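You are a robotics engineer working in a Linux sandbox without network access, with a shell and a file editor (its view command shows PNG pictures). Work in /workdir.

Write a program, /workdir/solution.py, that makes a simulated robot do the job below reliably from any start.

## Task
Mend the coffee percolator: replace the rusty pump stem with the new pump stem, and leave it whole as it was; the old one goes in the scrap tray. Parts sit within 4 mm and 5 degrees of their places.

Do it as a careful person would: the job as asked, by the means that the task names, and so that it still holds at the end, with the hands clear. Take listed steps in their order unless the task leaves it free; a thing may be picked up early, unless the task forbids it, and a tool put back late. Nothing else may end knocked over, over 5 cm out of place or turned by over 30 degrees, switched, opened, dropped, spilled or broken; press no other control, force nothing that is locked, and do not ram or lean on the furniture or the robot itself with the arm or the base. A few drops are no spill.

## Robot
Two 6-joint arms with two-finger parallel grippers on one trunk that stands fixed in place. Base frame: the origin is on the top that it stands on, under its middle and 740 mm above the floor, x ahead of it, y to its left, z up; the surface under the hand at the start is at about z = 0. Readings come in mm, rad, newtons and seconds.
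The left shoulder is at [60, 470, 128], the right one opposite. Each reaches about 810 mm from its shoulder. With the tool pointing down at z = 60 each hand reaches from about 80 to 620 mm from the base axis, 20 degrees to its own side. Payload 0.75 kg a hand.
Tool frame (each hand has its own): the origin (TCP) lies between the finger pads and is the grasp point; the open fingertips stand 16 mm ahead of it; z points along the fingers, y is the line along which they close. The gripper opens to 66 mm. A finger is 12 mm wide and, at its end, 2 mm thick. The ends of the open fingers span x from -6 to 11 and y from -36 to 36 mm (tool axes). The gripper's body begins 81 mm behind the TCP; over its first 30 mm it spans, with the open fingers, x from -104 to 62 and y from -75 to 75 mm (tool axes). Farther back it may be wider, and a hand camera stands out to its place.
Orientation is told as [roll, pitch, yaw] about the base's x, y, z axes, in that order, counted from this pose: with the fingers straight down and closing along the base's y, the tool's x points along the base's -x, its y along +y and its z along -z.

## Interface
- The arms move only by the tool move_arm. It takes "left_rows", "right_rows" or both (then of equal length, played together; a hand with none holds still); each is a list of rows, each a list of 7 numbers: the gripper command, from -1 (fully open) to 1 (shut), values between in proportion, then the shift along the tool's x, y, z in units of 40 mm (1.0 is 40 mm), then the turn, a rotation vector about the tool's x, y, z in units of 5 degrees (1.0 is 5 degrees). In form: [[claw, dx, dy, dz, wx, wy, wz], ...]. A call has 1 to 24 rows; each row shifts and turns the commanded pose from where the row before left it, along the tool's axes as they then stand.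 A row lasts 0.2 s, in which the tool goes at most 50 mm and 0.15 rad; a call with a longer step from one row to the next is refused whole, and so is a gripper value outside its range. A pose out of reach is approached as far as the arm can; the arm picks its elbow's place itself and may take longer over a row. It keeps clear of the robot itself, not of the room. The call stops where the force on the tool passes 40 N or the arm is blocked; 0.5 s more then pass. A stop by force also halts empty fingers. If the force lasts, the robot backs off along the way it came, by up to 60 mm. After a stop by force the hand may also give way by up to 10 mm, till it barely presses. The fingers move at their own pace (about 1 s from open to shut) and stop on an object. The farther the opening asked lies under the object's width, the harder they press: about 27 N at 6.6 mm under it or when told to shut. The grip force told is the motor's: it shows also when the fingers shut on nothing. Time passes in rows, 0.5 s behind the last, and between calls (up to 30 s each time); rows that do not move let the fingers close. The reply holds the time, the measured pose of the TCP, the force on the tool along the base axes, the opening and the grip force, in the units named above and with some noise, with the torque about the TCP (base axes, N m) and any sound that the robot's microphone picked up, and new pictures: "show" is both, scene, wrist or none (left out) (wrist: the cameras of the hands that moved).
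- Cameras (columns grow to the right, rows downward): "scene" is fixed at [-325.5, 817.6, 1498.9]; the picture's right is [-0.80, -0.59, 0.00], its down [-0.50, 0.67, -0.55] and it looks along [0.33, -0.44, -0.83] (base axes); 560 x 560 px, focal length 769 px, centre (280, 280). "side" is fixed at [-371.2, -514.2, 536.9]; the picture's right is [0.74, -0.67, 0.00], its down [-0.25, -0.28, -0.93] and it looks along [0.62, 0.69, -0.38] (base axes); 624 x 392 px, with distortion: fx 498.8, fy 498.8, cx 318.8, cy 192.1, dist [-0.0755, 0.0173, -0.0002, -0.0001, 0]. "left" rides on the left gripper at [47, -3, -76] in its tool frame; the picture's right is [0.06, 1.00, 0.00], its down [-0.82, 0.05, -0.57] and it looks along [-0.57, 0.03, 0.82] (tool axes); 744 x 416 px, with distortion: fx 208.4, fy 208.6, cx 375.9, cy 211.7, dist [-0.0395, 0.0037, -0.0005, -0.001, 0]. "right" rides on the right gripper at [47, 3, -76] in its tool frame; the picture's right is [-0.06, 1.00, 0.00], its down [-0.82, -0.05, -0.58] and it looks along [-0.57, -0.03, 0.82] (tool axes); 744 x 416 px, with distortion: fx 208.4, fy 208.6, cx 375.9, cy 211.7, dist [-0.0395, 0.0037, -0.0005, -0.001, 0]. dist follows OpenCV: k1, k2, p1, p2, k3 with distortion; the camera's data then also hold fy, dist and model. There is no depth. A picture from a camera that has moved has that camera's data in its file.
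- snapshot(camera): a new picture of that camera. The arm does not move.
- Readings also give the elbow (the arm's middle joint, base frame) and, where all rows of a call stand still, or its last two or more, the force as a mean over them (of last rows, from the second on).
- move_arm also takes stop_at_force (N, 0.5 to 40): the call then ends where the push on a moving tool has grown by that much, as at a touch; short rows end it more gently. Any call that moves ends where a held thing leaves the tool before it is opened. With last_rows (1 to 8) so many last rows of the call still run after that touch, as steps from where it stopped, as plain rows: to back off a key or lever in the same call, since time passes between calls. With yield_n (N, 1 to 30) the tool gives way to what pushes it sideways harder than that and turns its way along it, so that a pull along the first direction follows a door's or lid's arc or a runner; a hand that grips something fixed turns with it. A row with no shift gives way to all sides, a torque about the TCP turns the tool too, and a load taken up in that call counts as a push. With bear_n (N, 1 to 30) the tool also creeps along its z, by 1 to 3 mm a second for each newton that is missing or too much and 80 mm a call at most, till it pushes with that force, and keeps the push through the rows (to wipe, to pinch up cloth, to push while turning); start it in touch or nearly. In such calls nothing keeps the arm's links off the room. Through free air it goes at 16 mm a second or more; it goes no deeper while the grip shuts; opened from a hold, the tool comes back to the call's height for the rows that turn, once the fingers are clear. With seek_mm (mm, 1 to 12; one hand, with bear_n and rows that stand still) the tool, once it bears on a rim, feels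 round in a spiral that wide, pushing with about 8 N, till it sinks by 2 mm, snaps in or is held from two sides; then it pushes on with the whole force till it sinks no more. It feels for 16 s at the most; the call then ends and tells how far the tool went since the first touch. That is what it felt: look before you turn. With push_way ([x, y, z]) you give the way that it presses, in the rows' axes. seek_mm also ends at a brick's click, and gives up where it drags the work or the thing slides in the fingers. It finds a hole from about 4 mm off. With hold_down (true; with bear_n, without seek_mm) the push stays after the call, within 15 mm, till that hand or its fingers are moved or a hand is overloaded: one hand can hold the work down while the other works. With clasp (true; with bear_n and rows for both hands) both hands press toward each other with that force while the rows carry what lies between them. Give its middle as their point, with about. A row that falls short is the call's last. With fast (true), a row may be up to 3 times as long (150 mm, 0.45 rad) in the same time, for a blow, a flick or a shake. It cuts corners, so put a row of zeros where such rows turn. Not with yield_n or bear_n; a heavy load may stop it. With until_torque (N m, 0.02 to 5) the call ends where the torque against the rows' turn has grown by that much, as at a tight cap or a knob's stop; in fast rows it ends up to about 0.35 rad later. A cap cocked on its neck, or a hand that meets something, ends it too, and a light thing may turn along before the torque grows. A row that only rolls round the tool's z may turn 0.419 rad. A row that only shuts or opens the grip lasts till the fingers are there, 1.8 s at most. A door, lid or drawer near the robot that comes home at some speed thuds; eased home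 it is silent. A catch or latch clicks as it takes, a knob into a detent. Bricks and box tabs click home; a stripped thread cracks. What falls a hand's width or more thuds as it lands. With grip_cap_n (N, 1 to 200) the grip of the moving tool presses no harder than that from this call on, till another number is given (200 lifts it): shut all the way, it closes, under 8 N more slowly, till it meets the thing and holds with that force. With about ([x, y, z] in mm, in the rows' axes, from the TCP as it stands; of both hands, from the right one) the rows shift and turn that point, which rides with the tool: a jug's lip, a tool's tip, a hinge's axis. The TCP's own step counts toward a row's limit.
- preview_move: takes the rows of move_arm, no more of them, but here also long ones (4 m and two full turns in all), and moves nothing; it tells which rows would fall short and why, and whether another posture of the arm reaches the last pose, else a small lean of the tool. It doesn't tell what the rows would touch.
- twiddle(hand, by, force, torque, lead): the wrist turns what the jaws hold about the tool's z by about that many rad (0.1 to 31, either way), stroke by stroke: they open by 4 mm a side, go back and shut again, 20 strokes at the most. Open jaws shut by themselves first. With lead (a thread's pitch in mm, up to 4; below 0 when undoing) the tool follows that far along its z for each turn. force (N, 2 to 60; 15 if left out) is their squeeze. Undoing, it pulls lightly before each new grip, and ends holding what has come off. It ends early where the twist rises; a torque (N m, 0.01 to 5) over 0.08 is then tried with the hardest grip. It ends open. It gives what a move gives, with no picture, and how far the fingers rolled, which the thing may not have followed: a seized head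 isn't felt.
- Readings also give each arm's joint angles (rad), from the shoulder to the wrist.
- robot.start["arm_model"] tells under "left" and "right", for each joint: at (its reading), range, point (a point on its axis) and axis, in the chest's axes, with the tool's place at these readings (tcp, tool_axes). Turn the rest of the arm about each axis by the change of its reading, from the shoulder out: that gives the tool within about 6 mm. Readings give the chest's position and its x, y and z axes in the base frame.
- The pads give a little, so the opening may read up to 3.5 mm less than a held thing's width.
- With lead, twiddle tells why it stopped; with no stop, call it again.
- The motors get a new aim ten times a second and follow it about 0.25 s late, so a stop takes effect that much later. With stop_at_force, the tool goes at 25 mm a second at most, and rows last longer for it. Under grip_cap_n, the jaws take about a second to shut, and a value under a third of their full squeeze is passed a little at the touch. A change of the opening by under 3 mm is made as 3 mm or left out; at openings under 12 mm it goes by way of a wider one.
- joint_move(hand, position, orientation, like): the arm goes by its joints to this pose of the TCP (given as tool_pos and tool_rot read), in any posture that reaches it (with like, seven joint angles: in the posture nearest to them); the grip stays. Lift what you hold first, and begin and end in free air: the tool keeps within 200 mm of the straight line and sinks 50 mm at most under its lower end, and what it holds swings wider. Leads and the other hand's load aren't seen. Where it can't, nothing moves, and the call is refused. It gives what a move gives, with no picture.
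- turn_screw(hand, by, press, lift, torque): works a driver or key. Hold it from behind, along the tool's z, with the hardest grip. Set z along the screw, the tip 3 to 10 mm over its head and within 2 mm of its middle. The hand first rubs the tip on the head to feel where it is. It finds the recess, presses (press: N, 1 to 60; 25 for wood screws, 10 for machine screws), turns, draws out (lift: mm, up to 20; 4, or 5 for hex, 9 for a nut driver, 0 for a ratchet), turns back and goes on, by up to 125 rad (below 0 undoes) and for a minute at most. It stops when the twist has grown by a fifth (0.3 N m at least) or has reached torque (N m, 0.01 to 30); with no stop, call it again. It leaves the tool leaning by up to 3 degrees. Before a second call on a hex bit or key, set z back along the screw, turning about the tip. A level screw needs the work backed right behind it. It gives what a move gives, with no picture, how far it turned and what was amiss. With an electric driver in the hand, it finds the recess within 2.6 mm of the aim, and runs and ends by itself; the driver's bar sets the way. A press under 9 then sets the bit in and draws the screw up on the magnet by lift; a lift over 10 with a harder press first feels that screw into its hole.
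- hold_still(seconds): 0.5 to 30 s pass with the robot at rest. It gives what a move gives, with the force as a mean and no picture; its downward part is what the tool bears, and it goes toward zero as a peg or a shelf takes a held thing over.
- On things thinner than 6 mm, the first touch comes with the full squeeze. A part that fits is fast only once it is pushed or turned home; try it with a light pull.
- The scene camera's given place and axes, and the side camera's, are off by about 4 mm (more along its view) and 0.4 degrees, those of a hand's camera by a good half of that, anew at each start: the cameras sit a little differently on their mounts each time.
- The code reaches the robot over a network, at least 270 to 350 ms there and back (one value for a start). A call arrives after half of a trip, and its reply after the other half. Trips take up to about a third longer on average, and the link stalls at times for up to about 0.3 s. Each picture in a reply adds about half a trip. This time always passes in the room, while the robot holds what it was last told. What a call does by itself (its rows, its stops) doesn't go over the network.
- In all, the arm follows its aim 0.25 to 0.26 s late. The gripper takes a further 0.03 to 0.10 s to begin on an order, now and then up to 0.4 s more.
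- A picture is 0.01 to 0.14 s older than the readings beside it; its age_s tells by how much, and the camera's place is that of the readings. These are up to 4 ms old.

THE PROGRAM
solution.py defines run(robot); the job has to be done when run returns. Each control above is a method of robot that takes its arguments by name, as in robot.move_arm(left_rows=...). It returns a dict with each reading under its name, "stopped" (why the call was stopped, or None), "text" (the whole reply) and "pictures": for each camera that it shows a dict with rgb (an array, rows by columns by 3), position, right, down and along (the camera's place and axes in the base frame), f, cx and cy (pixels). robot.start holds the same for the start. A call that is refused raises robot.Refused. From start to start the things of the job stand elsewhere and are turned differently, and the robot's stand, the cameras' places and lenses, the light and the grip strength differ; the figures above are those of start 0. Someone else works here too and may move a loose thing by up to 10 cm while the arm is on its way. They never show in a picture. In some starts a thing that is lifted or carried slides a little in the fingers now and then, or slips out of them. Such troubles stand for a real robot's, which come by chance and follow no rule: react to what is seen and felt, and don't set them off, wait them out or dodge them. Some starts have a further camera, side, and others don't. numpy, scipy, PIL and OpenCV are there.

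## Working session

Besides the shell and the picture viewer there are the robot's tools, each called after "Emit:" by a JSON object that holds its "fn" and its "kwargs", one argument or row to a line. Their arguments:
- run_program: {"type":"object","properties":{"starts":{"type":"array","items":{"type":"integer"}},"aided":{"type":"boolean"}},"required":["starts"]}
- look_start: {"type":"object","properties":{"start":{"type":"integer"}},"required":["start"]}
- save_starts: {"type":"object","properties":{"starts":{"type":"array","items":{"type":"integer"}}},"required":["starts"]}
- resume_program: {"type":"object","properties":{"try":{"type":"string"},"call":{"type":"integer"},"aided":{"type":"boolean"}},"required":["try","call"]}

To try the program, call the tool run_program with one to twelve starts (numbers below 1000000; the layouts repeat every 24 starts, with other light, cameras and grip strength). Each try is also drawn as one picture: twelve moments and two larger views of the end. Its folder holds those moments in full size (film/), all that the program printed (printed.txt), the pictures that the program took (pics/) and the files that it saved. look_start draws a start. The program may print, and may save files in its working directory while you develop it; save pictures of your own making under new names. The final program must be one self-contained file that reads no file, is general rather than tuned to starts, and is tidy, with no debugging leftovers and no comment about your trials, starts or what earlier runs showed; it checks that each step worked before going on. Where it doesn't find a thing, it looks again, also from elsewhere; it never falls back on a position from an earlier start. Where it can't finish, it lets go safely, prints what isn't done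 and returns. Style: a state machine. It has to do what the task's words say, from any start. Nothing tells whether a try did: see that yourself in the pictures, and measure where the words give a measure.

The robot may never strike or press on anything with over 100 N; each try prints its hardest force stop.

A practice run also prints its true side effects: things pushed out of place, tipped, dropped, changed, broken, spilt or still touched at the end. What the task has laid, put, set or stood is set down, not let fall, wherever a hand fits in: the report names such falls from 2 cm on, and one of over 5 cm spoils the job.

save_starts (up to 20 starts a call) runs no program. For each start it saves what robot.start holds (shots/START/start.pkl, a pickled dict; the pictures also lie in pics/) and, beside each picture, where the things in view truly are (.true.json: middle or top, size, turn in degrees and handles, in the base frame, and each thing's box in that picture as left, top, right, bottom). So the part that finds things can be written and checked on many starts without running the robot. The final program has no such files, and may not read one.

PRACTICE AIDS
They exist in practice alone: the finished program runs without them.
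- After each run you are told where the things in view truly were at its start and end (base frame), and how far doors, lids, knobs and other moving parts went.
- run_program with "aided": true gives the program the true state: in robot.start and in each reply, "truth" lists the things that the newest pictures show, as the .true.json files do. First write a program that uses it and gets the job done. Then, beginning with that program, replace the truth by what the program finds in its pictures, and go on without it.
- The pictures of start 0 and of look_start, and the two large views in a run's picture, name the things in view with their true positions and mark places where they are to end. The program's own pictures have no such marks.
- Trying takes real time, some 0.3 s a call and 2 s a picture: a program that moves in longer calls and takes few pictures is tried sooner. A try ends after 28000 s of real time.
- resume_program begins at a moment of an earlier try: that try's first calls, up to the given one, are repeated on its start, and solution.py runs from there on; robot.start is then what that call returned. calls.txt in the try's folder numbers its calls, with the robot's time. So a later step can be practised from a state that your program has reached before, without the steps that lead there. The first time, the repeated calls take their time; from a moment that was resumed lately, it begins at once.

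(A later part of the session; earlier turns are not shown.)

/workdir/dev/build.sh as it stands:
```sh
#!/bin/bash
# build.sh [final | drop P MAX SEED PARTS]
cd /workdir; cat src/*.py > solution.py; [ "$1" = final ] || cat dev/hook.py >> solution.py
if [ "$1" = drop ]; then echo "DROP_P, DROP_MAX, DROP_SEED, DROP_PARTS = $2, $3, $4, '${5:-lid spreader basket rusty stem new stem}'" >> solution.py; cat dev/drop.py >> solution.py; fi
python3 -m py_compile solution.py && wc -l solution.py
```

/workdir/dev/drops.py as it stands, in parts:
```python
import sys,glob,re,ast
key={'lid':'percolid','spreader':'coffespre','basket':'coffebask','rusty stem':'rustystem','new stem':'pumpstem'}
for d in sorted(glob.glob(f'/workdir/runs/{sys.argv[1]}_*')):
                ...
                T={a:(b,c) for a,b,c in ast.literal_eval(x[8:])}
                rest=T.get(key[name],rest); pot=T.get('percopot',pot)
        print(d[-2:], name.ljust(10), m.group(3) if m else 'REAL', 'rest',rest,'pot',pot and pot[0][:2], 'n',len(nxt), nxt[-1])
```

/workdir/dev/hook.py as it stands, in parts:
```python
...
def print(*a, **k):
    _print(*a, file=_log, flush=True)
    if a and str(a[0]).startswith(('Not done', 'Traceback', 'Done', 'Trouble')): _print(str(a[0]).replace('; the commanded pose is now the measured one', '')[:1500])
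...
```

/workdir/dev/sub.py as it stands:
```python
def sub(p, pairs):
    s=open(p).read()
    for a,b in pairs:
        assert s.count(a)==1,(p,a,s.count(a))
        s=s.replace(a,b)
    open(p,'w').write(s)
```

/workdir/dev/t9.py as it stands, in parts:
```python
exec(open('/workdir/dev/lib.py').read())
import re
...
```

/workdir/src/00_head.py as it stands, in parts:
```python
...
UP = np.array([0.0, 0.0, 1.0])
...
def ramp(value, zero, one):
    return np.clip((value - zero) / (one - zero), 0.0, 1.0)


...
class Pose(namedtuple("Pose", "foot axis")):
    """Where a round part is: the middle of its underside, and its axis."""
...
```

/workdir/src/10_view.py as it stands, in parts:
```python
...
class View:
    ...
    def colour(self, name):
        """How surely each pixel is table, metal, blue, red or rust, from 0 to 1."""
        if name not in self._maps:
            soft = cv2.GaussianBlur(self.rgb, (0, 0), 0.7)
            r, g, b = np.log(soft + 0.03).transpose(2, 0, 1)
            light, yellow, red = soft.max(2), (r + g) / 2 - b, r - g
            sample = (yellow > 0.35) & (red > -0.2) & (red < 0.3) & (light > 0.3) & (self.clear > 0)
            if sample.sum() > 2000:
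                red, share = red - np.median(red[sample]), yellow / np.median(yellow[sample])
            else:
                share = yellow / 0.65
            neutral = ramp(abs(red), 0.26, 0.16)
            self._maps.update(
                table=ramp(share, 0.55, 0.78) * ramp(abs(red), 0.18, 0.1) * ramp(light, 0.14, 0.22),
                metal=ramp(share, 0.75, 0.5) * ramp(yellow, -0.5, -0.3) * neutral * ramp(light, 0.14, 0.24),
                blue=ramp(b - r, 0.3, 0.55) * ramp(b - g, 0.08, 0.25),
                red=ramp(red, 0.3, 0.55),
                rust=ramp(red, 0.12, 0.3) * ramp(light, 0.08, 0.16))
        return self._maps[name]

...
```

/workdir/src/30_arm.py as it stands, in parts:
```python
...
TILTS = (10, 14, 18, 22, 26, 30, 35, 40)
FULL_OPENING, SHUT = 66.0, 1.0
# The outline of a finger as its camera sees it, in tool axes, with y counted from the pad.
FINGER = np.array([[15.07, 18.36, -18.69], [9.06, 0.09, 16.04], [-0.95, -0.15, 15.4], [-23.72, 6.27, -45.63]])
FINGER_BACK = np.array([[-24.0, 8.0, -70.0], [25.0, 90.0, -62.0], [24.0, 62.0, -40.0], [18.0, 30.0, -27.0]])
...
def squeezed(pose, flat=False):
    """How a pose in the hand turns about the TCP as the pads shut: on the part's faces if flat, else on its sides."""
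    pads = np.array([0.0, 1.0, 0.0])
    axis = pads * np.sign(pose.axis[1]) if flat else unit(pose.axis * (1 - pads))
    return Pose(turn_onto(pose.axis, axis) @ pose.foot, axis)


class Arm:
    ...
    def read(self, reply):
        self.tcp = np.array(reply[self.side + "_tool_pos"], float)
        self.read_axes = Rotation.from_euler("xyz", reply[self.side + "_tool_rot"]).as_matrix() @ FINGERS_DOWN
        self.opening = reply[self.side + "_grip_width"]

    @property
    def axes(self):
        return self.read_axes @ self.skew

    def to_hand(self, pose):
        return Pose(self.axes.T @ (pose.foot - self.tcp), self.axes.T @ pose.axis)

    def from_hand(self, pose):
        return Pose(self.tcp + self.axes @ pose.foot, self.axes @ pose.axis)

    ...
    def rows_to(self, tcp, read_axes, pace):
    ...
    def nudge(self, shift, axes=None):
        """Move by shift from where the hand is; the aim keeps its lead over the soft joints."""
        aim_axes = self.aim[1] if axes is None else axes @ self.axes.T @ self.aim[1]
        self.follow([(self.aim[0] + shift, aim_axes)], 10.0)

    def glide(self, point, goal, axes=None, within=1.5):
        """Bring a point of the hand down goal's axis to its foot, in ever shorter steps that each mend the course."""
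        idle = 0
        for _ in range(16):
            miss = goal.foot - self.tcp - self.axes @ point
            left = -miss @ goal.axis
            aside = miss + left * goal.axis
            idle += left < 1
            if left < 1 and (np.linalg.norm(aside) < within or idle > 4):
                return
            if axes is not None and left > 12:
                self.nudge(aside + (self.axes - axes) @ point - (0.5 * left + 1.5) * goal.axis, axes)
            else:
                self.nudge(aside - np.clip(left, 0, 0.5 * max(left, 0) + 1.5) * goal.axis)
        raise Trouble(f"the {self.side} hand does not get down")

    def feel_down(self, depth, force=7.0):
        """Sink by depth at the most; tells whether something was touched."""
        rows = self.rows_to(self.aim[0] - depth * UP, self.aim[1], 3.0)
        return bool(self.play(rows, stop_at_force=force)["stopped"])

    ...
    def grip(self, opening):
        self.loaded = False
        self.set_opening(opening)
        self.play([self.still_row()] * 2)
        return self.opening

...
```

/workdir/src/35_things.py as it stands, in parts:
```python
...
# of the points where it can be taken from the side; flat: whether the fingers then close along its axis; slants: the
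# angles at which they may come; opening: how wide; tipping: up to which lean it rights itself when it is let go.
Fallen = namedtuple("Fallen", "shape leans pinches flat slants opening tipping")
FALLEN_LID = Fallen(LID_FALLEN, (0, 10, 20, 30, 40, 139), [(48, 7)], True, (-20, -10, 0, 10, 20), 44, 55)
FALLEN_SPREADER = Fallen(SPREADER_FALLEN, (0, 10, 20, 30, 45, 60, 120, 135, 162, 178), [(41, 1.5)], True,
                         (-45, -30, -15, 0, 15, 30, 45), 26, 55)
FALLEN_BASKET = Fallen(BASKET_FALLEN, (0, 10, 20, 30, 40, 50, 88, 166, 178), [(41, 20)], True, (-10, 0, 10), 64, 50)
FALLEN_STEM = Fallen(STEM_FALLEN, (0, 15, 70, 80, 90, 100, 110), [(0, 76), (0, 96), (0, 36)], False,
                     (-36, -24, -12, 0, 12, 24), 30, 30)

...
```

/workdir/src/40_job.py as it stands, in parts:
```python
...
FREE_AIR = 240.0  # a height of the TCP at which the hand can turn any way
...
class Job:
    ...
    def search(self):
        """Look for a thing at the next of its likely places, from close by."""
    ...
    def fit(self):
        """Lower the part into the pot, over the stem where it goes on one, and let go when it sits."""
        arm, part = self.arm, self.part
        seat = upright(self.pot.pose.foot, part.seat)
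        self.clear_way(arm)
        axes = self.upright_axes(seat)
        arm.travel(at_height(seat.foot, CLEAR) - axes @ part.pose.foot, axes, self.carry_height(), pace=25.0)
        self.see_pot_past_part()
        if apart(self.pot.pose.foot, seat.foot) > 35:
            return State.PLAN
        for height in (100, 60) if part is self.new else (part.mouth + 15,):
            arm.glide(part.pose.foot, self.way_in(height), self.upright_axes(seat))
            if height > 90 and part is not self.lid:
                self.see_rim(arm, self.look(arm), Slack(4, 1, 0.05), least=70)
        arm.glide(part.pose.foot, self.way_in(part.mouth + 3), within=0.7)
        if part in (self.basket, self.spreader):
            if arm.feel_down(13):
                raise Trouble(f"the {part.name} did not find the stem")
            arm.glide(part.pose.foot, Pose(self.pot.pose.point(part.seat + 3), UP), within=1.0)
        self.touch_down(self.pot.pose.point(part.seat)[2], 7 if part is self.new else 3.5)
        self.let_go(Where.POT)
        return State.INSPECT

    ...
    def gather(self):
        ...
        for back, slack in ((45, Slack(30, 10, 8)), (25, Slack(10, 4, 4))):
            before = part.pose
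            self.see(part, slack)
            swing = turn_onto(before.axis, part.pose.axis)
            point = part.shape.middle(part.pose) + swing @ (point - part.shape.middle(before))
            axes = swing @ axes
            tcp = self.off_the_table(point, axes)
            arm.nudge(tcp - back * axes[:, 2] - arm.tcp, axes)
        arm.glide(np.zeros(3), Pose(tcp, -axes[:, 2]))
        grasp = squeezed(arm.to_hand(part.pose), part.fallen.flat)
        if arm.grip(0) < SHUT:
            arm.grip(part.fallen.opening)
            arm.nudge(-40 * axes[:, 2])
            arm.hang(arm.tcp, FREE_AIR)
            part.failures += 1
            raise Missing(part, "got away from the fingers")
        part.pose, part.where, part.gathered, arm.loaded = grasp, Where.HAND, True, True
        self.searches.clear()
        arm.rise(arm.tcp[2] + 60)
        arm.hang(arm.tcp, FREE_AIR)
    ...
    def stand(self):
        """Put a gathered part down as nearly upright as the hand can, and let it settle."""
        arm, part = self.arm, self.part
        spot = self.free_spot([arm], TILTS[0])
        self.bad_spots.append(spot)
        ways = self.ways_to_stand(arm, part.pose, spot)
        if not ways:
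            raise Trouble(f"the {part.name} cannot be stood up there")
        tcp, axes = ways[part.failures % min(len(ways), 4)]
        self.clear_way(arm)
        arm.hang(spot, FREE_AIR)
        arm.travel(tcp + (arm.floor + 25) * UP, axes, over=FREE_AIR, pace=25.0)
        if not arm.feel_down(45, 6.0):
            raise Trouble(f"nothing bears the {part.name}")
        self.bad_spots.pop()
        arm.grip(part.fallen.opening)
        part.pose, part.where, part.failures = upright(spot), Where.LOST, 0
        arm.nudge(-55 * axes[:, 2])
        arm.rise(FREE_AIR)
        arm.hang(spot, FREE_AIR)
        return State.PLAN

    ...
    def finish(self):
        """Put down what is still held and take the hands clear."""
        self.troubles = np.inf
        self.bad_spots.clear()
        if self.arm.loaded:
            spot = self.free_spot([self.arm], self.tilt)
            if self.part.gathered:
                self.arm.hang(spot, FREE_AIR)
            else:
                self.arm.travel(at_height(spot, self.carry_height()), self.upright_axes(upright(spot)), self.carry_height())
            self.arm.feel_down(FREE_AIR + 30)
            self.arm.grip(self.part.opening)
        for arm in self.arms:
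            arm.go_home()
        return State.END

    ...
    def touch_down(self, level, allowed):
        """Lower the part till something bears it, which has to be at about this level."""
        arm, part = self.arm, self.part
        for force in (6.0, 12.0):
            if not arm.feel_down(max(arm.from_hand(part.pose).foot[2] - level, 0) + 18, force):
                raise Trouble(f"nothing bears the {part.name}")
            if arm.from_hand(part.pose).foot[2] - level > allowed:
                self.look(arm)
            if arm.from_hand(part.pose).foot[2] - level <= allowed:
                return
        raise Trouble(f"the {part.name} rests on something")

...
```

```bash
cd /workdir; cp -r src dev/src_v16; cat > /tmp/p.py <<'E'
import sys; sys.path.insert(0,'/workdir/dev')
from sub import sub
sub('/workdir/src/10_view.py', [("rust=ramp(red, 0.12, 0.3) * ramp(light, 0.08, 0.16))", "rust=ramp(red, 0.1, 0.24) * ramp(red, 0.62, 0.48) * ramp(light, 0.08, 0.16))")])
sub('/workdir/src/30_arm.py', [
("""            if left < 1 and (np.linalg.norm(aside) < within or idle > 4):
                return
""", """            if left < 1 and (np.linalg.norm(aside) < within or idle > 4):
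                return
            if (self.tcp - self.aim[0]) @ goal.axis > BLOCKED:
                break
"""),
("""    def feel_down(self, depth, force=7.0):
        \"\"\"Sink by depth at the most; tells whether something was touched.\"\"\"
        rows = self.rows_to(self.aim[0] - depth * UP, self.aim[1], 3.0)
""", """    def feel(self, shift, force=6.0):
        \"\"\"Move by shift at the most; tells whether something was touched.\"\"\"
        rows = self.rows_to(self.aim[0] + shift, self.aim[1], 3.0)
"""),
("FULL_OPENING, SHUT = 66.0, 1.0\n", "FULL_OPENING, SHUT = 66.0, 1.0\nBLOCKED = 15.0  # a hand that trails its aim by this much is held up by something\n"),
])
sub('/workdir/src/35_things.py', [
("""angles at which they may come; opening: how wide; tipping: up to which lean it rights itself when it is let go.
Fallen = namedtuple("Fallen", "shape leans pinches flat slants opening tipping")""",
"""angles at which they may come; opening: how wide; least: what they read at the least on it; tipping: up to which lean
# it rights itself when it is let go.
Fallen = namedtuple("Fallen", "shape leans pinches flat slants opening least tipping")"""),
("(-20, -10, 0, 10, 20), 44, 55)", "(-20, -10, 0, 10, 20), 44, 1, 55)"),
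("30, 45), 26, 55)", "30, 45), 26, 1, 55)"),
("(-10, 0, 10), 64, 50)", "(-10, 0, 10), 64, 20, 50)"),
("12, 24), 30, 30)", "12, 24), 30, 5, 30)"),
])
sub('/workdir/src/40_job.py', [
("if arm.feel_down(13):", "if arm.feel(-13 * UP, 7.0):"),
("""        arm.glide(np.zeros(3), Pose(tcp, -axes[:, 2]))
        grasp = squeezed(arm.to_hand(part.pose), part.fallen.flat)
        if arm.grip(0) < SHUT:
""", """        arm.glide(np.zeros(3), Pose(tcp - 14 * axes[:, 2], -axes[:, 2]))
        if arm.feel(19 * axes[:, 2]):
            arm.nudge(3 * UP)
        grasp = squeezed(arm.to_hand(part.pose), part.fallen.flat)
        if arm.grip(0) < part.fallen.least:
"""),
("if not arm.feel_down(45, 6.0):", "if not arm.feel(-45 * UP):"),
("self.arm.feel_down(FREE_AIR + 30)", "self.arm.feel(-(FREE_AIR + 30) * UP)"),
("if not arm.feel_down(max(arm.from_hand(part.pose).foot[2] - level, 0) + 18, force):", "if not arm.feel(-(max(arm.from_hand(part.pose).foot[2] - level, 0) + 18) * UP, force):"),
])
E
python3 /tmp/p.py; python3 - <<'E'
import re,glob
import numpy as np
# largest upward lag in short downward moves in natural runs
out=[]
for f in glob.glob('/workdir/runs/01[23]_*/log.txt'):
    for l in open(f):
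        m=re.match(r'\s+c\d+ t\S+ [lr] n(\d+) tcp \[(.*?)\] lag \[(.*?)\]',l)
        if m: out.append((float(m.group(3).split()[2]), f[-18:-8], l[:110]))
out.sort(reverse=True)
for o in out[:8]: print(o)
E
```

```text
(11.6, '012_start1', '  c117 t229.6 r n1 tcp [144.1 -72.7 130.9] lag [-2.   1.  11.6] F [0.4 1.9 5.1] w 8.2 rot [-0.1 -0.2  0.4] ske')
(11.5, '012_start1', '  c92 t191.5 r n11 tcp [ 349.2 -187.6  180.2] lag [-0.2  2.8 11.5] F [1.4 1.7 5.3] w 38.6 rot [ 0.2 -0.2  0.2]')
(11.3, '012_start1', '  c100 t202.6 r n1 tcp [ 349.5 -194.2   96.9] lag [ 0.4  1.  11.3] F [2.4 2.2 5.5] w 38.6 rot [-0.2 -0.   0.2]')
(11.1, '012_start1', '  c118 t230.7 r n1 tcp [143.9 -73.  126.1] lag [-2.6  1.4 11.1] F [0.4 2.2 5.7] w 8.2 rot [-0.1 -0.2  0.4] ske')
(11.0, '012_start1', '  c94 t194.8 r n4 tcp [ 347.9 -191.2  142.4] lag [-1.5  3.8 11. ] F [0.8 1.5 5.4] w 38.6 rot [-0.  -0.   0.4] ')
(11.0, '012_start1', '  c114 t226.1 r n1 tcp [144.3 -72.  157.1] lag [-0.6  0.5 11. ] F [0.  2.3 5.9] w 8.2 rot [-0.2 -0.2  0.4] ske')
(10.9, '012_start1', '  c99 t201.5 r n1 tcp [ 349.4 -194.1   99.8] lag [-0.3  2.3 10.9] F [0.8 1.6 5.7] w 38.6 rot [-0.2 -0.   0.4] ')
(10.9, '012_start1', '  c116 t228.5 r n2 tcp [144.  -73.1 138.1] lag [-1.7  0.2 10.9] F [1.2 1.8 4.7] w 8.2 rot [-0.1 -0.2  0.3] ske')
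```

```bash
cd /workdir; python3 - <<'E'
import re,glob
import numpy as np
out=[]
for f in glob.glob('/workdir/runs/01[0123]_*/log.txt'):
    for l in open(f):
        m=re.match(r'\s+c\d+ t\S+ [lr] n(\d+) tcp \[(.*?)\] lag \[(.*?)\] F \[(.*?)\]',l)
        if m: out.append((float(m.group(4).split()[2]), f[-20:-8], l[:100]))
out.sort(reverse=True)
for o in out[:14]: print(o)
print(len(out), np.percentile([o[0] for o in out],[50,90,99,99.9]))
E
```

```text
(11.8, '/013_start22', '  c173 t318.2 l n1 tcp [431.7  69.6  18.3] lag [-2.9 -2.   5. ] F [ 3.8 -4.3 11.8] w 38.1 rot [0.  0')
(9.0, 's/010_start0', '  c246 t411.3 r n2 tcp [ 143.  -237.1   41.7] lag [0.8 3.6 4. ] F [0.5 3.  9. ] w 28.1 skew [0.1 1.7')
(8.6, 's/012_start4', '  c26 t49.2 l n2 tcp [165.   16.1 162.7] lag [ 1.4 -1.   3.8] F [ 0.7 -4.   8.6] w 28.1 rot [-0.3 -0')
(8.6, 's/012_start1', '  c26 t52.5 r n2 tcp [146.  -72.3 153.6] lag [-0.3  1.7  3.3] F [0.  2.1 8.6] w 28.1 rot [ 0.2 -0.7 ')
(8.6, 's/011_start6', '  c4 t8.0 r n8 tcp [ 291.5 -471.3  316.6] lag [ 1.5 -1.4 -1.4] F [ 7.5 -1.4  8.6] w 66.0 skew [0. 0.')
(8.6, '/013_start22', '  c103 t205.8 r n2 tcp [198.7  71.  229.4] lag [  4.9   1.4 -17.3] F [ 5.7 26.   8.6] w 8.1 rot [-2.')
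(8.5, 's/011_start8', '  c4 t8.4 r n8 tcp [ 289.4 -469.9  317.3] lag [-0.7  0.  -0.7] F [6.1 0.8 8.5] w 66.0 skew [0. 0.]\n')
(8.5, '/012_start11', '  c3 t5.7 l n12 tcp [291.8 472.8 315.7] lag [ 1.9  2.7 -2.3] F [8.1 0.5 8.5] w 66.0 rot [-0.9  0.1  ')
(8.5, '/012_start10', '  c26 t48.7 l n2 tcp [193.3  61.1 155.9] lag [ 0.6 -1.8  3.7] F [-0.1 -3.3  8.5] w 27.9 rot [ 0.  -0')
(8.4, '/013_start18', '  c3 t5.3 l n10 tcp [290.5 472.4 317.4] lag [ 0.4  2.4 -0.5] F [ 7.6 -0.5  8.4] w 65.9 rot [-0.8  0.')
(8.2, 's/012_start2', '  c44 t86.8 l n2 tcp [299.7  19.1 118.8] lag [-2.3 -3.2 -0.7] F [ 5.1 -7.7  8.2] w 18.2 rot [ 0.2  0')
(8.2, '/013_start18', '  c139 t254.7 r n2 tcp [ 271.7 -349.9   39.3] lag [-1.8  0.7  5.3] F [ 1.3 -0.6  8.2] w 16.2 rot [ 0')
(8.0, 's/010_start3', '  c4 t8.1 r n10 tcp [ 289.5 -472.3  316.6] lag [-0.6 -2.3 -1.5] F [7.  0.2 8. ] w 66.0 skew [0. 0.]\n')
(8.0, '/013_start23', '  c3 t5.4 l n11 tcp [288.  472.6 317.2] lag [-2.   2.5 -0.9] F [7.1 0.7 8. ] w 66.1 rot [-1.   0.6  ')
5039 [3.9    5.7    7.1    8.5962]
```

```bash
cd /workdir; cat > /tmp/p.py <<'E'
import sys; sys.path.insert(0,'/workdir/dev')
from sub import sub
sub('/workdir/src/30_arm.py', [
("if (self.tcp - self.aim[0]) @ goal.axis > BLOCKED:", "if self.lift > BLOCKED:"),
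("BLOCKED = 15.0  # a hand that trails its aim by this much is held up by something", "BLOCKED = 20.0  # newtons upward that are more than the joints' friction"),
("""        self.opening = reply[self.side + "_grip_width"]
""", """        self.opening, self.lift = reply[self.side + "_grip_width"], reply[self.side + "_wrist_force"][2]
"""),
])
E
python3 /tmp/p.py; dev/build.sh drop 0.6 2 0 "rusty stem new stem"
```

```text
1579 solution.py
```

Emit:
{"fn": "run_program", "kwargs": {
  "starts": [39,38,43,44,45,46],
  "aided": true
}}

```text
start 39: the program ran to its end; ended at 592 s after 334 calls; force stops 0; side effects: none; picture: runs/017_start39/film.png
truly, at the start (base frame, mm): percolator pot middle [115.0, -162.0, 63.0], turned -89.0 degrees; pump stem middle [264.0, -160.0, 59.0], turned -176.0 degrees; percolator lid middle [115.0, -154.0, 143.0], turned -89.0 degrees; perc scrap top [167.0, 145.0, 4.0], turned -62.0 degrees
truly, at the end (base frame, mm): percolator pot middle [115.0, -163.0, 63.0], turned -89.0 degrees; pump stem middle [113.0, -154.0, 63.0], turned -109.0 degrees; coffee basket middle [113.0, -154.0, 80.0], turned -93.0 degrees; coffee spreader middle [113.0, -155.0, 108.0], turned -92.0 degrees; percolator lid middle [116.0, -154.0, 143.0], turned -91.0 degrees; rusty pump stem middle [168.0, 153.0, 63.0], turned 33.0 degrees; perc scrap top [168.0, 145.0, 4.0], turned -62.0 degrees
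Trouble at PARK: dropped on purpose
Trouble at SCRAP: dropped on purpose
Trouble at GATHER: the rusty stem is not where it was
Trouble at TAKE: the rusty stem is not where it was
Trouble at FIT: the pot is not where it was
Trouble at FIT: the pot is not where it was
Done: the percolator is mended.

start 38: the program ran to its end; ended at 565 s after 298 calls; force stops 0; side effects: none; picture: runs/017_start38/film.png
truly, at the start (base frame, mm): percolator pot middle [364.0, -76.0, 63.0], turned -100.0 degrees; pump stem middle [159.0, -133.0, 59.0], turned 50.0 degrees; percolator lid middle [365.0, -68.0, 143.0], turned -100.0 degrees; perc scrap top [353.0, 164.0, 4.0], turned -83.0 degrees; scrap tray middle [353.0, 164.0, 15.0], turned -83.0 degrees; leaflet middle [616.0, -69.0, 133.0], turned -91.0 degrees
truly, at the end (base frame, mm): percolator pot middle [364.0, -76.0, 63.0], turned -100.0 degrees; pump stem middle [365.0, -68.0, 63.0], turned 33.0 degrees; coffee spreader middle [364.0, -69.0, 108.0], turned -94.0 degrees; percolator lid middle [366.0, -67.0, 143.0], turned -88.0 degrees; rusty pump stem middle [356.0, 161.0, 63.0], turned 85.0 degrees; perc scrap top [353.0, 164.0, 4.0], turned -83.0 degrees; scrap tray middle [353.0, 164.0, 15.0], turned -83.0 degrees
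Trouble at PARK: dropped on purpose
Trouble at TAKE: the rusty stem is not where it was
Trouble at TAKE: the lid is not where it was
Done: the percolator is mended.

start 43: the program ran to its end; ended at 617 s after 340 calls; force stops 0; side effects: perc stem old was dropped, not set down; picture: runs/017_start43/film.png
truly, at the start (base frame, mm): percolator pot middle [253.0, 4.0, 63.0], turned -74.0 degrees; pump stem middle [294.0, -183.0, 59.0], turned -4.0 degrees; percolator lid middle [250.0, 12.0, 143.0], turned -74.0 degrees; perc scrap top [165.0, 250.0, 4.0], turned -90.0 degrees; leaflet middle [554.0, 50.0, 133.0], turned -107.0 degrees; scrap tray middle [165.0, 250.0, 15.0], turned -90.0 degrees
truly, at the end (base frame, mm): percolator pot middle [252.0, 4.0, 63.0], turned -74.0 degrees; pump stem middle [250.0, 12.0, 63.0], turned 20.0 degrees; coffee basket middle [250.0, 13.0, 80.0], turned -67.0 degrees; coffee spreader middle [250.0, 13.0, 108.0], turned -71.0 degrees; percolator lid middle [250.0, 11.0, 143.0], turned -75.0 degrees; rusty pump stem middle [166.0, 253.0, 63.0], turned 100.0 degrees; perc scrap top [165.0, 251.0, 4.0], turned -90.0 degrees; scrap tray middle [165.0, 251.0, 15.0], turned -90.0 degrees
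Trouble at SCRAP: dropped on purpose
Trouble at TAKE: the rusty stem is not where it was
Trouble at TAKE: the rusty stem is not where it was
Trouble at TAKE: the rusty stem is not where it was
Trouble at SCRAP: dropped on purpose
Trouble at FIT: the basket did not find the stem
Trouble at TAKE: the left arm stopped in row 7 (left hand): the held thing left the tool
Done: the percolator is mended.

start 44: the program ran to its end; ended at 536 s after 293 calls; force stops 0; side effects: perc stem old was dropped, not set down; picture: runs/017_start44/film.png
truly, at the start (base frame, mm): percolator pot middle [297.0, 27.0, 63.0], turned -148.0 degrees; pump stem middle [424.0, -163.0, 59.0], turned 103.0 degrees; percolator lid middle [304.0, 31.0, 143.0], turned -148.0 degrees; perc scrap top [263.0, 247.0, 4.0], turned -107.0 degrees; scrap tray middle [263.0, 247.0, 15.0], turned -107.0 degrees; leaflet middle [639.0, -141.0, 133.0], turned -98.0 degrees
truly, at the end (base frame, mm): percolator pot middle [298.0, 26.0, 63.0], turned -148.0 degrees; pump stem middle [306.0, 30.0, 63.0], turned 118.0 degrees; percolator lid middle [305.0, 31.0, 143.0], turned -148.0 degrees; rusty pump stem middle [267.0, 243.0, 63.0], turned -168.0 degrees; perc scrap top [265.0, 247.0, 4.0], turned -107.0 degrees; scrap tray middle [265.0, 247.0, 15.0], turned -107.0 degrees
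Trouble at SCRAP: dropped on purpose
Trouble at SCRAP: dropped on purpose
Trouble at GATHER: the left arm fell short
Trouble at RECOVER: the left arm fell short
Trouble at STAND: the left arm fell short
Done: the percolator is mended.

start 45: the program ran to its end; ended at 398 s after 233 calls; force stops 0; side effects: none; picture: runs/017_start45/film.png
truly, at the start (base frame, mm): percolator pot middle [143.0, -20.0, 63.0], turned -88.0 degrees; pump stem middle [283.0, -200.0, 59.0], turned 55.0 degrees; percolator lid middle [143.0, -12.0, 143.0], turned -88.0 degrees; perc scrap top [268.0, 254.0, 4.0], turned -103.0 degrees; leaflet middle [533.0, 84.0, 133.0], turned -93.0 degrees; scrap tray middle [268.0, 254.0, 15.0], turned -103.0 degrees
truly, at the end (base frame, mm): percolator pot middle [143.0, -20.0, 63.0], turned -88.0 degrees; pump stem middle [143.0, -12.0, 63.0], turned 102.0 degrees; coffee basket middle [142.0, -13.0, 80.0], turned -99.0 degrees; percolator lid middle [143.0, -14.0, 143.0], turned -88.0 degrees; rusty pump stem middle [271.0, 249.0, 63.0], turned -55.0 degrees; perc scrap top [268.0, 254.0, 4.0], turned -103.0 degrees; scrap tray middle [268.0, 254.0, 15.0], turned -103.0 degrees
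Trouble at FIT: dropped on purpose
Done: the percolator is mended.

start 46: the program ran to its end; ended at 578 s after 309 calls; force stops 0; side effects: perc stem old was dropped, not set down; picture: runs/017_start46/film.png
truly, at the start (base frame, mm): percolator pot middle [203.0, 50.0, 63.0], turned -61.0 degrees; pump stem middle [238.0, -122.0, 59.0], turned -102.0 degrees; percolator lid middle [199.0, 57.0, 143.0], turned -61.0 degrees; perc scrap top [242.0, 263.0, 4.0], turned -87.0 degrees; scrap tray middle [242.0, 263.0, 15.0], turned -87.0 degrees; leaflet middle [572.0, 121.0, 133.0], turned -72.0 degrees
truly, at the end (base frame, mm): percolator pot middle [203.0, 50.0, 63.0], turned -61.0 degrees; pump stem middle [201.0, 57.0, 63.0], turned -93.0 degrees; percolator lid middle [198.0, 58.0, 143.0], turned -63.0 degrees; rusty pump stem middle [244.0, 268.0, 63.0], turned 178.0 degrees; perc scrap top [242.0, 264.0, 4.0], turned -87.0 degrees; scrap tray middle [242.0, 264.0, 15.0], turned -87.0 degrees
Trouble at PARK: the left arm stopped in row 13 (left hand): the held thing left the tool
Trouble at SCRAP: dropped on purpose
Trouble at GATHER: the left arm fell short
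Trouble at GATHER: the left arm fell short
Trouble at GATHER: the left arm fell short
Trouble at GATHER: dropped on purpose
Trouble at TAKE: the spreader is not where it was
Done: the percolator is mended.
```

```bash
cd /workdir; cat > dev/tr.py <<'E'
#!/usr/bin/env python3
# tr.py runprefix [n] [skip-regex]: context of each trouble
import sys,re,glob
n=int(sys.argv[2]) if len(sys.argv)>2 else 5
skip=sys.argv[3] if len(sys.argv)>3 else 'on purpose'
names={'rusty stem':'rustystem','new stem':'pumpstem','basket':'coffebask','spreader':'coffespre','lid':'percolid','pot':'percopot'}
for f in sorted(glob.glob(f'/workdir/runs/{sys.argv[1]}*/log.txt')):
    L=[l.rstrip() for l in open(f) if not re.search(r"!! \w+ \['stops so far[^,]*, the hardest at \d+ N'\]$", l.rstrip())]
    for i,l in enumerate(L):
        if l.startswith('Trouble') and not re.search(skip,l):
            s=max(k for k in range(i) if L[k].startswith('>>'))
            part=next((v for k,v in names.items() if k in L[s]),'')
            print('=====',f.split('/')[-2],'line',i, re.sub(r' +',' ',L[s])[:60])
            for x in L[max(s+1,i-n):i+1]:
                if 'TRUE' in x:
                    m=re.search(r"\('%s', (\[.*?\]), (\d+)\)"%part,x); print('   T', m.group(1,2) if m else '-')
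                else: print(re.sub(r' +',' ',re.sub(r' rot \[.*| d \[.*?\]','',x))[:230 if '!!' in x else 130])
E
python3 dev/tr.py 017 3
```

```text
===== 017_start38 line 142 >> TAKE rusty stem right tilt 10 spot [180. 0. 0.]
 #041 pic34 POT r50 g1 sup 0.91 n 107 h 0 foot [367. -71.5 -1.4] lean [-0.4 0.5]
 #042 pic34 STEM_IN_POT r10 g1 sup 0.49 n 29 h 0 foot [ 387.5 -106.5 -0.3] lean [-16.6 -9.8]
   T ('[192, -110, 15]', '100')
Trouble at TAKE: the rusty stem is not where it was
===== 017_start38 line 368 >> TAKE lid right tilt 10 spot [180. 0. 0.]
 c265 t507.6 r n8 tcp [ 292.6 -299. 85.1] lag [ 0.7 -0.8 7.1] F [1.6 0.8 5.6] w 56.4
 #093 pic78 LID r10 g1 sup 0.11 n 15 h 0 foot [ 296.2 -305.6 0.2] lean [-0.5 0.2]
   T ('[284, -368, 25]', '0')
Trouble at TAKE: the lid is not where it was
===== 017_start39 line 157 >> GATHER rusty stem left tilt 22 spot [220. -20. 0.]
 c109 t204.6 l n22 tcp [251.3 83. 88.3] lag [ 2.4 -2.1 11.4] F [ 0.9 -1.3 3.7] w 29.9
 #041 pic37 STEM_FALLEN r30 g9 sup 0.54 n 49 h 0 foot [149.7 56.3 29.9] lean [43.7 28.9]
   T ('[178, 79, 38]', '76')
Trouble at GATHER: the rusty stem is not where it was
===== 017_start39 line 173 >> TAKE rusty stem right tilt 10 spot [220. -20. 0.]
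 #045 pic39 POT r50 g1 sup 0.95 n 114 h 0 foot [ 90.6 -162.7 -2.5] lean [6.3 2.8]
 #046 pic39 STEM_IN_POT r10 g1 sup 0.32 n 24 h 0 foot [ 77.7 -182.1 0.5] lean [ 16.2 -14.8]
   T ('[178, 79, 38]', '76')
Trouble at TAKE: the rusty stem is not where it was
===== 017_start39 line 262 >> FIT new stem right tilt 10 spot [220. -20. 0.]
 #066 pic60 STEM r4 g1 sup 0.98 n 90 h 0 foot [ 161.5 -165.4 159.7] lean [ 0.1 -0.2]
 #067 pic60 POT r25 g1 sup 0.60 n 102 h 0 foot [ 98.6 -127. 0.2] lean [ 0. -0.]
   T ('[172, -171, 216]', '8')
Trouble at FIT: the pot is not where it was
===== 017_start39 line 280 >> FIT new stem right tilt 10 spot [220. -20. 0.]
 #073 pic64 STEM r4 g1 sup 0.95 n 88 h 0 foot [ 56. -135.1 158.8] lean [-0.2 0.6]
 #074 pic64 POT r25 g1 sup 0.74 n 115 h 0 foot [ 96. -144.1 -1.5] lean [ 0. -0.]
   T ('[67, -136, 215]', '7')
Trouble at FIT: the pot is not where it was
===== 017_start43 line 138 >> TAKE rusty stem left tilt 10 spot [450. 360. 0.]
 #041 pic34 POT r10 g1 sup 0.99 n 89 h 0 foot [249.2 8.9 0.8] lean [-0.4 0.2]
 #042 pic34 STEM_IN_POT r10 g1 sup 0.68 n 52 h 0 foot [240.3 37.1 9.7] lean [ 6.4 -21.2]
   T ('[248, 19, 68]', '17')
Trouble at TAKE: the rusty stem is not where it was
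===== 017_start43 line 156 >> TAKE rusty stem left tilt 10 spot [450. 360. 0.]
 #048 pic37 POT r10 g1 sup 0.99 n 88 h 0 foot [249. 8.9 0.5] lean [-0.3 0.1]
 #049 pic37 STEM_IN_POT r10 g1 sup 0.67 n 51 h 0 foot [240.6 35.5 8.2] lean [ 6. -19.6]
   T ('[248, 19, 68]', '17')
Trouble at TAKE: the rusty stem is not where it was
===== 017_start43 line 178 >> TAKE rusty stem left tilt 10 spot [450. 360. 0.]
 #055 pic44 POT r50 g1 sup 0.99 n 130 h 0 foot [250.9 8. 0.7] lean [-0.9 0.1]
 #056 pic44 STEM_IN_POT r10 g1 sup 0.66 n 50 h 0 foot [262. -9.3 4.3] lean [-5.6 3.6]
   T ('[248, 19, 68]', '17')
Trouble at TAKE: the rusty stem is not where it was
===== 017_start43 line 352 >> FIT basket left tilt 10 spot [450. 360. 0.]
 !! move_arm ['stopped in row 3 (left hand): ']
 c239 t459.8 l n5 tcp [247.6 7.1 162.4] lag [0. 0. 0.] F [ 0. -1.3 -1.2] w 15.9
   T ('[251, 10, 142]', '1')
Trouble at FIT: the basket did not find the stem
===== 017_start43 line 441 >> TAKE lid left tilt 10 spot [450. 360. 0.]
 !! move_arm ['stopped in row 7 (left hand): the held thing left the tool; the commanded pose is now the measured one']
 c304 t557.2 l n12 tcp [369. 229.7 108.4] lag [0. 0. 0.] F [1.5 0.5 1.6] w 0.0
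   T ('[368, 237, 25]', '0')
Trouble at TAKE: the left arm stopped in row 7 (left hand): the held thing left the tool; the commanded pose is now the measured o
===== 017_start44 line 183 >> GATHER rusty stem left tilt 10 spot [430. 350. 0.]
 !! move_arm ['left hand out of reach, approached as far as the arm can: row 7 (row 7: joint 5 at its end (1 is at the shoulder); short by 4.0 mm and 0.0 rad)']
 c125 t248.7 l n17 tcp [281.1 244.3 229.2] lag [0. 0. 0.] F [ 0.8 -0.9 -6.6] w 8.0
   T ('[270, 252, 233]', '101')
Trouble at GATHER: the left arm fell short
===== 017_start44 line 189 >> RECOVER rusty stem left tilt 10 spot [430. 350. 0.]
 !! move_arm ['left hand out of reach, approached as far as the arm can: row 1 (row 1: joint 5 at its end (1 is at the shoulder); short by 4.0 mm and 0.0 rad)']
 c127 t251.0 l n1 tcp [281. 244.4 230.6] lag [0. 0. 0.] F [ 3.4 -1.9 -6.1] w 8.0
   T ('[270, 252, 235]', '101')
Trouble at RECOVER: the left arm fell short
===== 017_start44 line 198 >> STAND rusty stem left tilt 10 spot [430. 350. 0.]
 !! move_arm ['left hand out of reach, approached as far as the arm can: row 1 (row 1: joint 5 at its end (1 is at the shoulder); short by 7.0 mm and 0.0 rad)']
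 c131 t256.1 l n13 tcp [279.7 244.5 235.2] lag [0. 0. 0.] F [ 6.2 -4. -2.3] w 8.0
   T ('[269, 253, 239]', '100')
Trouble at STAND: the left arm fell short
===== 017_start46 line 89 >> PARK basket left tilt 10 spot [410. 170. 0.]
 !! move_arm ['heard: thud', 'stopped in row 13 (left hand): the held thing left the tool; the commanded pose is now the measured one']
 c64 t122.9 l n15 tcp [407.7 170.7 147.5] lag [0. 0. 0.] F [-3.5 4.1 -2.6] w 0.0
   T ('[406, 153, 20]', '0')
Trouble at PARK: the left arm stopped in row 13 (left hand): the held thing left the tool; the commanded pose is now the measured 
===== 017_start46 line 148 >> GATHER rusty stem left tilt 10 spot [410. 170. 0.]
 !! move_arm ["left hand out of reach, approached as far as the arm can: row 9 (row 9: the arm can't take that pose from this posture; short by 6.0 mm and 0.035 rad)"]
 c97 t191.3 l n9 tcp [159.8 382.8 242.3] lag [0. 0. 0.] F [ 1.2 -2.6 5.5] w 30.0
   T ('[152, 334, 47]', '70')
Trouble at GATHER: the left arm fell short
===== 017_start46 line 155 >> GATHER rusty stem left tilt 10 spot [410. 170. 0.]
 !! move_arm ["left hand out of reach, approached as far as the arm can: row 1 (row 1: the arm can't take that pose from this posture; short by 7.0 mm and 0.017 rad)"]
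 c98 t193.2 l n1 tcp [157.9 382. 241.8] lag [0. 0. 0.] F [ 0.7 -2. 4.7] w 30.0
   T ('[152, 334, 47]', '70')
Trouble at GATHER: the left arm fell short
===== 017_start46 line 162 >> GATHER rusty stem left tilt 10 spot [410. 170. 0.]
 !! move_arm ["left hand out of reach, approached as far as the arm can: row 1 (row 1: the arm can't take that pose from this posture; short by 4.0 mm and 0.017 rad)"]
 c99 t195.1 l n1 tcp [156.3 382.2 241.3] lag [0. 0. 0.] F [ 1. -1.9 5.5] w 30.0
   T ('[152, 334, 47]', '70')
Trouble at GATHER: the left arm fell short
===== 017_start46 line 357 >> TAKE spreader left tilt 10 spot [410. 170. 0.]
 c240 t460.6 l n11 tcp [427.6 49.8 145.7] lag [ 2.8 1.8 -4.3] F [ 10.4 -11.4 4.4] w 38.0
 #082 pic65 SPREADER r50 g1 sup 0.11 n 16 h 0 foot [450.6 55.1 -1.5] lean [0.1 0.7]
   T ('[326, 18, 8]', '0')
Trouble at TAKE: the spreader is not where it was
```

```bash
cd /workdir; sed -n '250,292p' runs/017_start39/log.txt | sed -E "s/\('(coffe|rusty|scrap)[a-z]*', \[[-0-9, ]*\], [0-9]+\),? ?//g; s/ rot \[[^]]*\]//; s/ +/ /g" | cut -c1-170; echo; grep -n -E 'POT r' runs/017_start39/log.txt | sed -E 's/ +/ /g' | cut -c1-130 | head -24
```

```text
 #061 pic57 STEM r4 g1 sup 0.99 n 92 h 0 foot [ 257.9 -159.6 157.1] d [1.4 0.3 0.7] lean [0.8 0.8]
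 TRUE [('percopot', [115, -163, 63], 0), ('pumpstem', [266, -160, 215], 1), ('percolid', [272, -340, 25], 0), ]
>> FIT new stem right tilt 10 spot [220. -20. 0.]
 c179 t348.2 r n10 tcp [ 116.5 -153.1 256.5] lag [ 7.4 1.6 -0.5] F [1.6 8.7 1.6] w 8.2 skew [ 1.5 -5.2]
 #062 pic58 STEM r4 g1 sup 0.97 n 90 h 0 foot [ 116.7 -154.3 160.8] d [-0.3 -0.5 1.3] lean [-0.3 0.1]
 #063 pic58 POT r25 g1 sup 0.70 n 115 h 0 foot [ 100. -139.1 0.4] d [-9.2 15.2 2.7] lean [ 0. -0.]
 c181 t352.1 r n5 tcp [ 66.7 -148.3 255.4] lag [ 4.9 -1.7 -1.6] F [ 0.8 -0.8 -3.7] w 8.2 skew [ 1.5 -5.2]
 #064 pic59 STEM r4 g1 sup 0.95 n 87 h 0 foot [ 67.2 -149.5 159.7] d [-0.1 -0.4 1.1] lean [-0.3 0.3]
 #065 pic59 POT r25 g1 sup 0.79 n 110 h 0 foot [ 97.9 -142.9 -1.4] d [-11.3 11.5 0.9] lean [ 0. -0.]
 c183 t356.7 r n10 tcp [ 161.6 -165.3 255.6] lag [ 5.2 -2.5 -1.4] F [-1.3 -5.8 -5.1] w 8.2 skew [ 1.5 -5.2]
 #066 pic60 STEM r4 g1 sup 0.98 n 90 h 0 foot [ 161.5 -165.4 159.7] d [-0.5 -0.2 1. ] lean [ 0.1 -0.2]
 #067 pic60 POT r25 g1 sup 0.60 n 102 h 0 foot [ 98.6 -127. 0.2] d [ 0.7 15.8 2.5] lean [ 0. -0.]
 TRUE [('percopot', [115, -163, 63], 0), ('pumpstem', [172, -171, 216], 8), ('percolid', [272, -340, 25], 0), ]
Trouble at FIT: the pot is not where it was
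>> RECOVER new stem right tilt 10 spot [220. -20. 0.]
 c185 t359.6 r n2 tcp [ 161.6 -165.1 255.9] lag [ 5.2 -2.3 -1.1] F [-1.9 -5.2 -4.7] w 8.2 skew [ 1.5 -5.2]
 #068 pic61 STEM r4 g1 sup 0.98 n 90 h 0 foot [ 161.2 -165.2 159.9] d [-0.6 -0.2 0.9] lean [ 0.1 -0.2]
 TRUE [('percopot', [115, -163, 63], 0), ('pumpstem', [172, -171, 217], 8), ('percolid', [272, -340, 25], 0), ]
>> SEARCH pot right tilt 10 spot [220. -20. 0.]
 c187 t362.5 r n4 tcp [ 42.9 -184. 252.6] lag [ 6.3 1.7 -3.4] F [-0.1 9.9 5. ] w 8.2 skew [ 1.5 -5.2]
 #069 pic62 STEM r4 g1 sup 0.95 n 87 h 0 foot [ 43.9 -186.4 156.7] d [-0.2 -0.2 1.2] lean [-0.6 0.9]
 #070 pic62 POT r130 g1 sup 0.91 n 78 h 0 foot [ 97.3 -136.7 -1.7] d [-0.6 6.2 0.6] lean [ 1. -4.4]
 TRUE [('percopot', [115, -163, 63], 0), ('pumpstem', [56, -186, 214], 7), ('percolid', [272, -340, 25], 0), ]
>> FIT new stem right tilt 10 spot [220. -20. 0.]
 c189 t366.5 r n4 tcp [ 102.2 -141.7 253.5] lag [ 4.9 -5.7 -2.3] F [-2.2 -7.9 -4.5] w 8.2 skew [ 1.5 -5.2]
 #071 pic63 STEM r4 g1 sup 0.95 n 87 h 0 foot [ 102.2 -143.2 158.4] d [-0.5 -0.5 1.6] lean [-0.2 0.3]
 #072 pic63 POT r25 g1 sup 0.75 n 131 h 0 foot [ 98.8 -140.2 -0.4] d [ 1.6 -3.5 1.9] lean [ 0. -0.]
 c191 t370.6 r n5 tcp [ 56. -134. 254.2] lag [ 6.4 -3.8 -1.6] F [ 0.7 -8.7 -4.7] w 8.2 skew [ 1.5 -5.2]
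 #073 pic64 STEM r4 g1 sup 0.95 n 88 h 0 foot [ 56. -135.1 158.8] d [-0.2 -0.3 1. ] lean [-0.2 0.6]
 #074 pic64 POT r25 g1 sup 0.74 n 115 h 0 foot [ 96. -144.1 -1.5] d [-1.3 -7.5 0.8] lean [ 0. -0.]
 TRUE [('percopot', [115, -163, 63], 0), ('pumpstem', [67, -136, 215], 7), ('percolid', [272, -340, 25], 0), ]
Trouble at FIT: the pot is not where it was
>> RECOVER new stem right tilt 10 spot [220. -20. 0.]
 c193 t373.6 r n2 tcp [ 55.6 -133.1 254.8] lag [ 6. -2.9 -1. ] F [ 0.5 -8.5 -4.1] w 8.2 skew [ 1.5 -5.2]
 c194 t374.6 r n1 tcp [ 55.6 -133. 254.9] lag [ 6. -2.8 -1. ] F [ 0.2 -6.6 -3.3] w 8.2 skew [ 1.5 -5.2]
 #075 pic65 STEM r4 g1 sup 0.95 n 88 h 0 foot [ 55.8 -134.4 159.2] d [-0.3 -0.4 1.1] lean [-0.2 0.6]
 TRUE [('percopot', [115, -163, 63], 0), ('pumpstem', [67, -135, 216], 7), ('percolid', [272, -340, 25], 0), ]
>> SEARCH pot right tilt 10 spot [220. -20. 0.]
 c196 t379.7 r n15 tcp [ 291.4 -472.1 316.3] lag [ 1.3 -2.1 -1.6] F [-4.4 0.8 -5.4] w 8.2 skew [4.2 0.6]
 #076 pic69 STEM r4 g1 sup 1.00 n 93 h 0 foot [ 290.3 -471.3 219.9] d [-0.1 0.5 -0.1] lean [ 1.4 -0.4]
 c201 t387.1 r n13 tcp [ 61.7 -194.5 258.3] lag [ 6.4 -2.7 1.3] F [ 0. -6.7 -4.7] w 8.2 skew [ 1.5 -5.2]
 #077 pic70 STEM r4 g1 sup 0.93 n 86 h 0 foot [ 62.4 -195.5 162.7] d [-0.4 -0. 1.1] lean [-0.6 0.7]
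 #078 pic70 POT r130 g1 sup 0.85 n 64 h 0 foot [ 100.4 -136.8 -0.7] d [-19.1 16.2 1.6] lean [-0.1 -3.3]

44: #011 pic17 POT r50 g1 sup 0.92 n 164 h 0 foot [ 105.8 -154. 1.8] d [-1. -0.6 -1.9] lean [0.2 0.2]
47: #013 pic18 POT r10 g1 sup 0.91 n 145 h 0 foot [ 107. -153.6 2. ] d [ 0.7 -0.3 0.2] lean [-0. 0.]
50: #015 pic19 POT r10 g1 sup 0.91 n 134 h 0 foot [ 107.8 -153.7 2.6] d [ 1. -0.2 0.7] lean [-0.1 -0.1]
69: #019 pic22 POT r50 g1 sup 0.91 n 148 h 0 foot [ 106.4 -153.8 1.8] d [-1.2 0.1 -0.8] lean [0.2 0.1]
72: #021 pic23 POT r10 g1 sup 0.89 n 131 h 0 foot [ 107.7 -153.2 2.6] d [0.8 0.2 0.7] lean [-0.1 -0.1]
75: #023 pic24 POT r10 g1 sup 0.89 n 119 h 0 foot [ 108.5 -153.6 2.5] d [ 1. -0.2 -0. ] lean [-0.2 0. ]
94: #027 pic27 POT r50 g1 sup 0.91 n 146 h 0 foot [ 106.1 -153.4 2. ] d [-2.1 0.1 -0.6] lean [0.3 0. ]
95: #028 pic27 STEM_IN_POT r10 g1 sup 0.95 n 72 h 0 foot [ 108.3 -155.5 6. ] d [ 1.1 -2.1 0.1] lean [-0.3 0.3]
97: #029 pic28 POT r10 g1 sup 0.94 n 137 h 0 foot [ 107.7 -153.1 2.5] d [0.5 0.2 0.5] lean [-0.1 -0.1]
98: #030 pic28 STEM_IN_POT r10 g1 sup 0.87 n 66 h 0 foot [ 108.3 -155.4 6.5] d [-0.2 0.1 0. ] lean [-0.2 0.2]
100: #031 pic29 POT r10 g1 sup 0.91 n 119 h 0 foot [ 108.4 -153.3 2.6] d [1. 0. 0.1] lean [-0.2 -0. ]
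101: #032 pic29 STEM_IN_POT r10 g1 sup 0.87 n 66 h 0 foot [ 108.8 -155.4 6.7] d [-0.2 -0. 0.1] lean [-0.1 0.2]
166: #043 pic38 POT r20 g1 sup 0.90 n 179 h 0 foot [ 106.7 -152.5 1.2] d [-1.3 0.9 -1.3] lean [ 0. -0.]
167: #044 pic38 STEM_IN_POT r36 g25 sup 0.82 n 62 h 0 foot [ 76.7 -181. 3.7] d [-30. -28.6 -1.5] lean [ 16.3 -14.1]
171: #045 pic39 POT r50 g1 sup 0.95 n 114 h 0 foot [ 90.6 -162.7 -2.5] d [-16.1 -10.2 -5.1] lean [6.3 2.8]
172: #046 pic39 STEM_IN_POT r10 g1 sup 0.32 n 24 h 0 foot [ 77.7 -182.1 0.5] d [-1.6 0.8 0.3] lean [ 16.2 -14.8]
255: #063 pic58 POT r25 g1 sup 0.70 n 115 h 0 foot [ 100. -139.1 0.4] d [-9.2 15.2 2.7] lean [ 0. -0.]
258: #065 pic59 POT r25 g1 sup 0.79 n 110 h 0 foot [ 97.9 -142.9 -1.4] d [-11.3 11.5 0.9] lean [ 0. -0.]
261: #067 pic60 POT r25 g1 sup 0.60 n 102 h 0 foot [ 98.6 -127. 0.2] d [ 0.7 15.8 2.5] lean [ 0. -0.]
271: #070 pic62 POT r130 g1 sup 0.91 n 78 h 0 foot [ 97.3 -136.7 -1.7] d [-0.6 6.2 0.6] lean [ 1. -4.4]
276: #072 pic63 POT r25 g1 sup 0.75 n 131 h 0 foot [ 98.8 -140.2 -0.4] d [ 1.6 -3.5 1.9] lean [ 0. -0.]
279: #074 pic64 POT r25 g1 sup 0.74 n 115 h 0 foot [ 96. -144.1 -1.5] d [-1.3 -7.5 0.8] lean [ 0. -0.]
292: #078 pic70 POT r130 g1 sup 0.85 n 64 h 0 foot [ 100.4 -136.8 -0.7] d [-19.1 16.2 1.6] lean [-0.1 -3.3]
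297: #080 pic71 POT r25 g1 sup 0.79 n 136 h 0 foot [ 99.2 -139.6 -0.3] d [-1.2 -2.8 2. ] lean [ 0. -0.]
```

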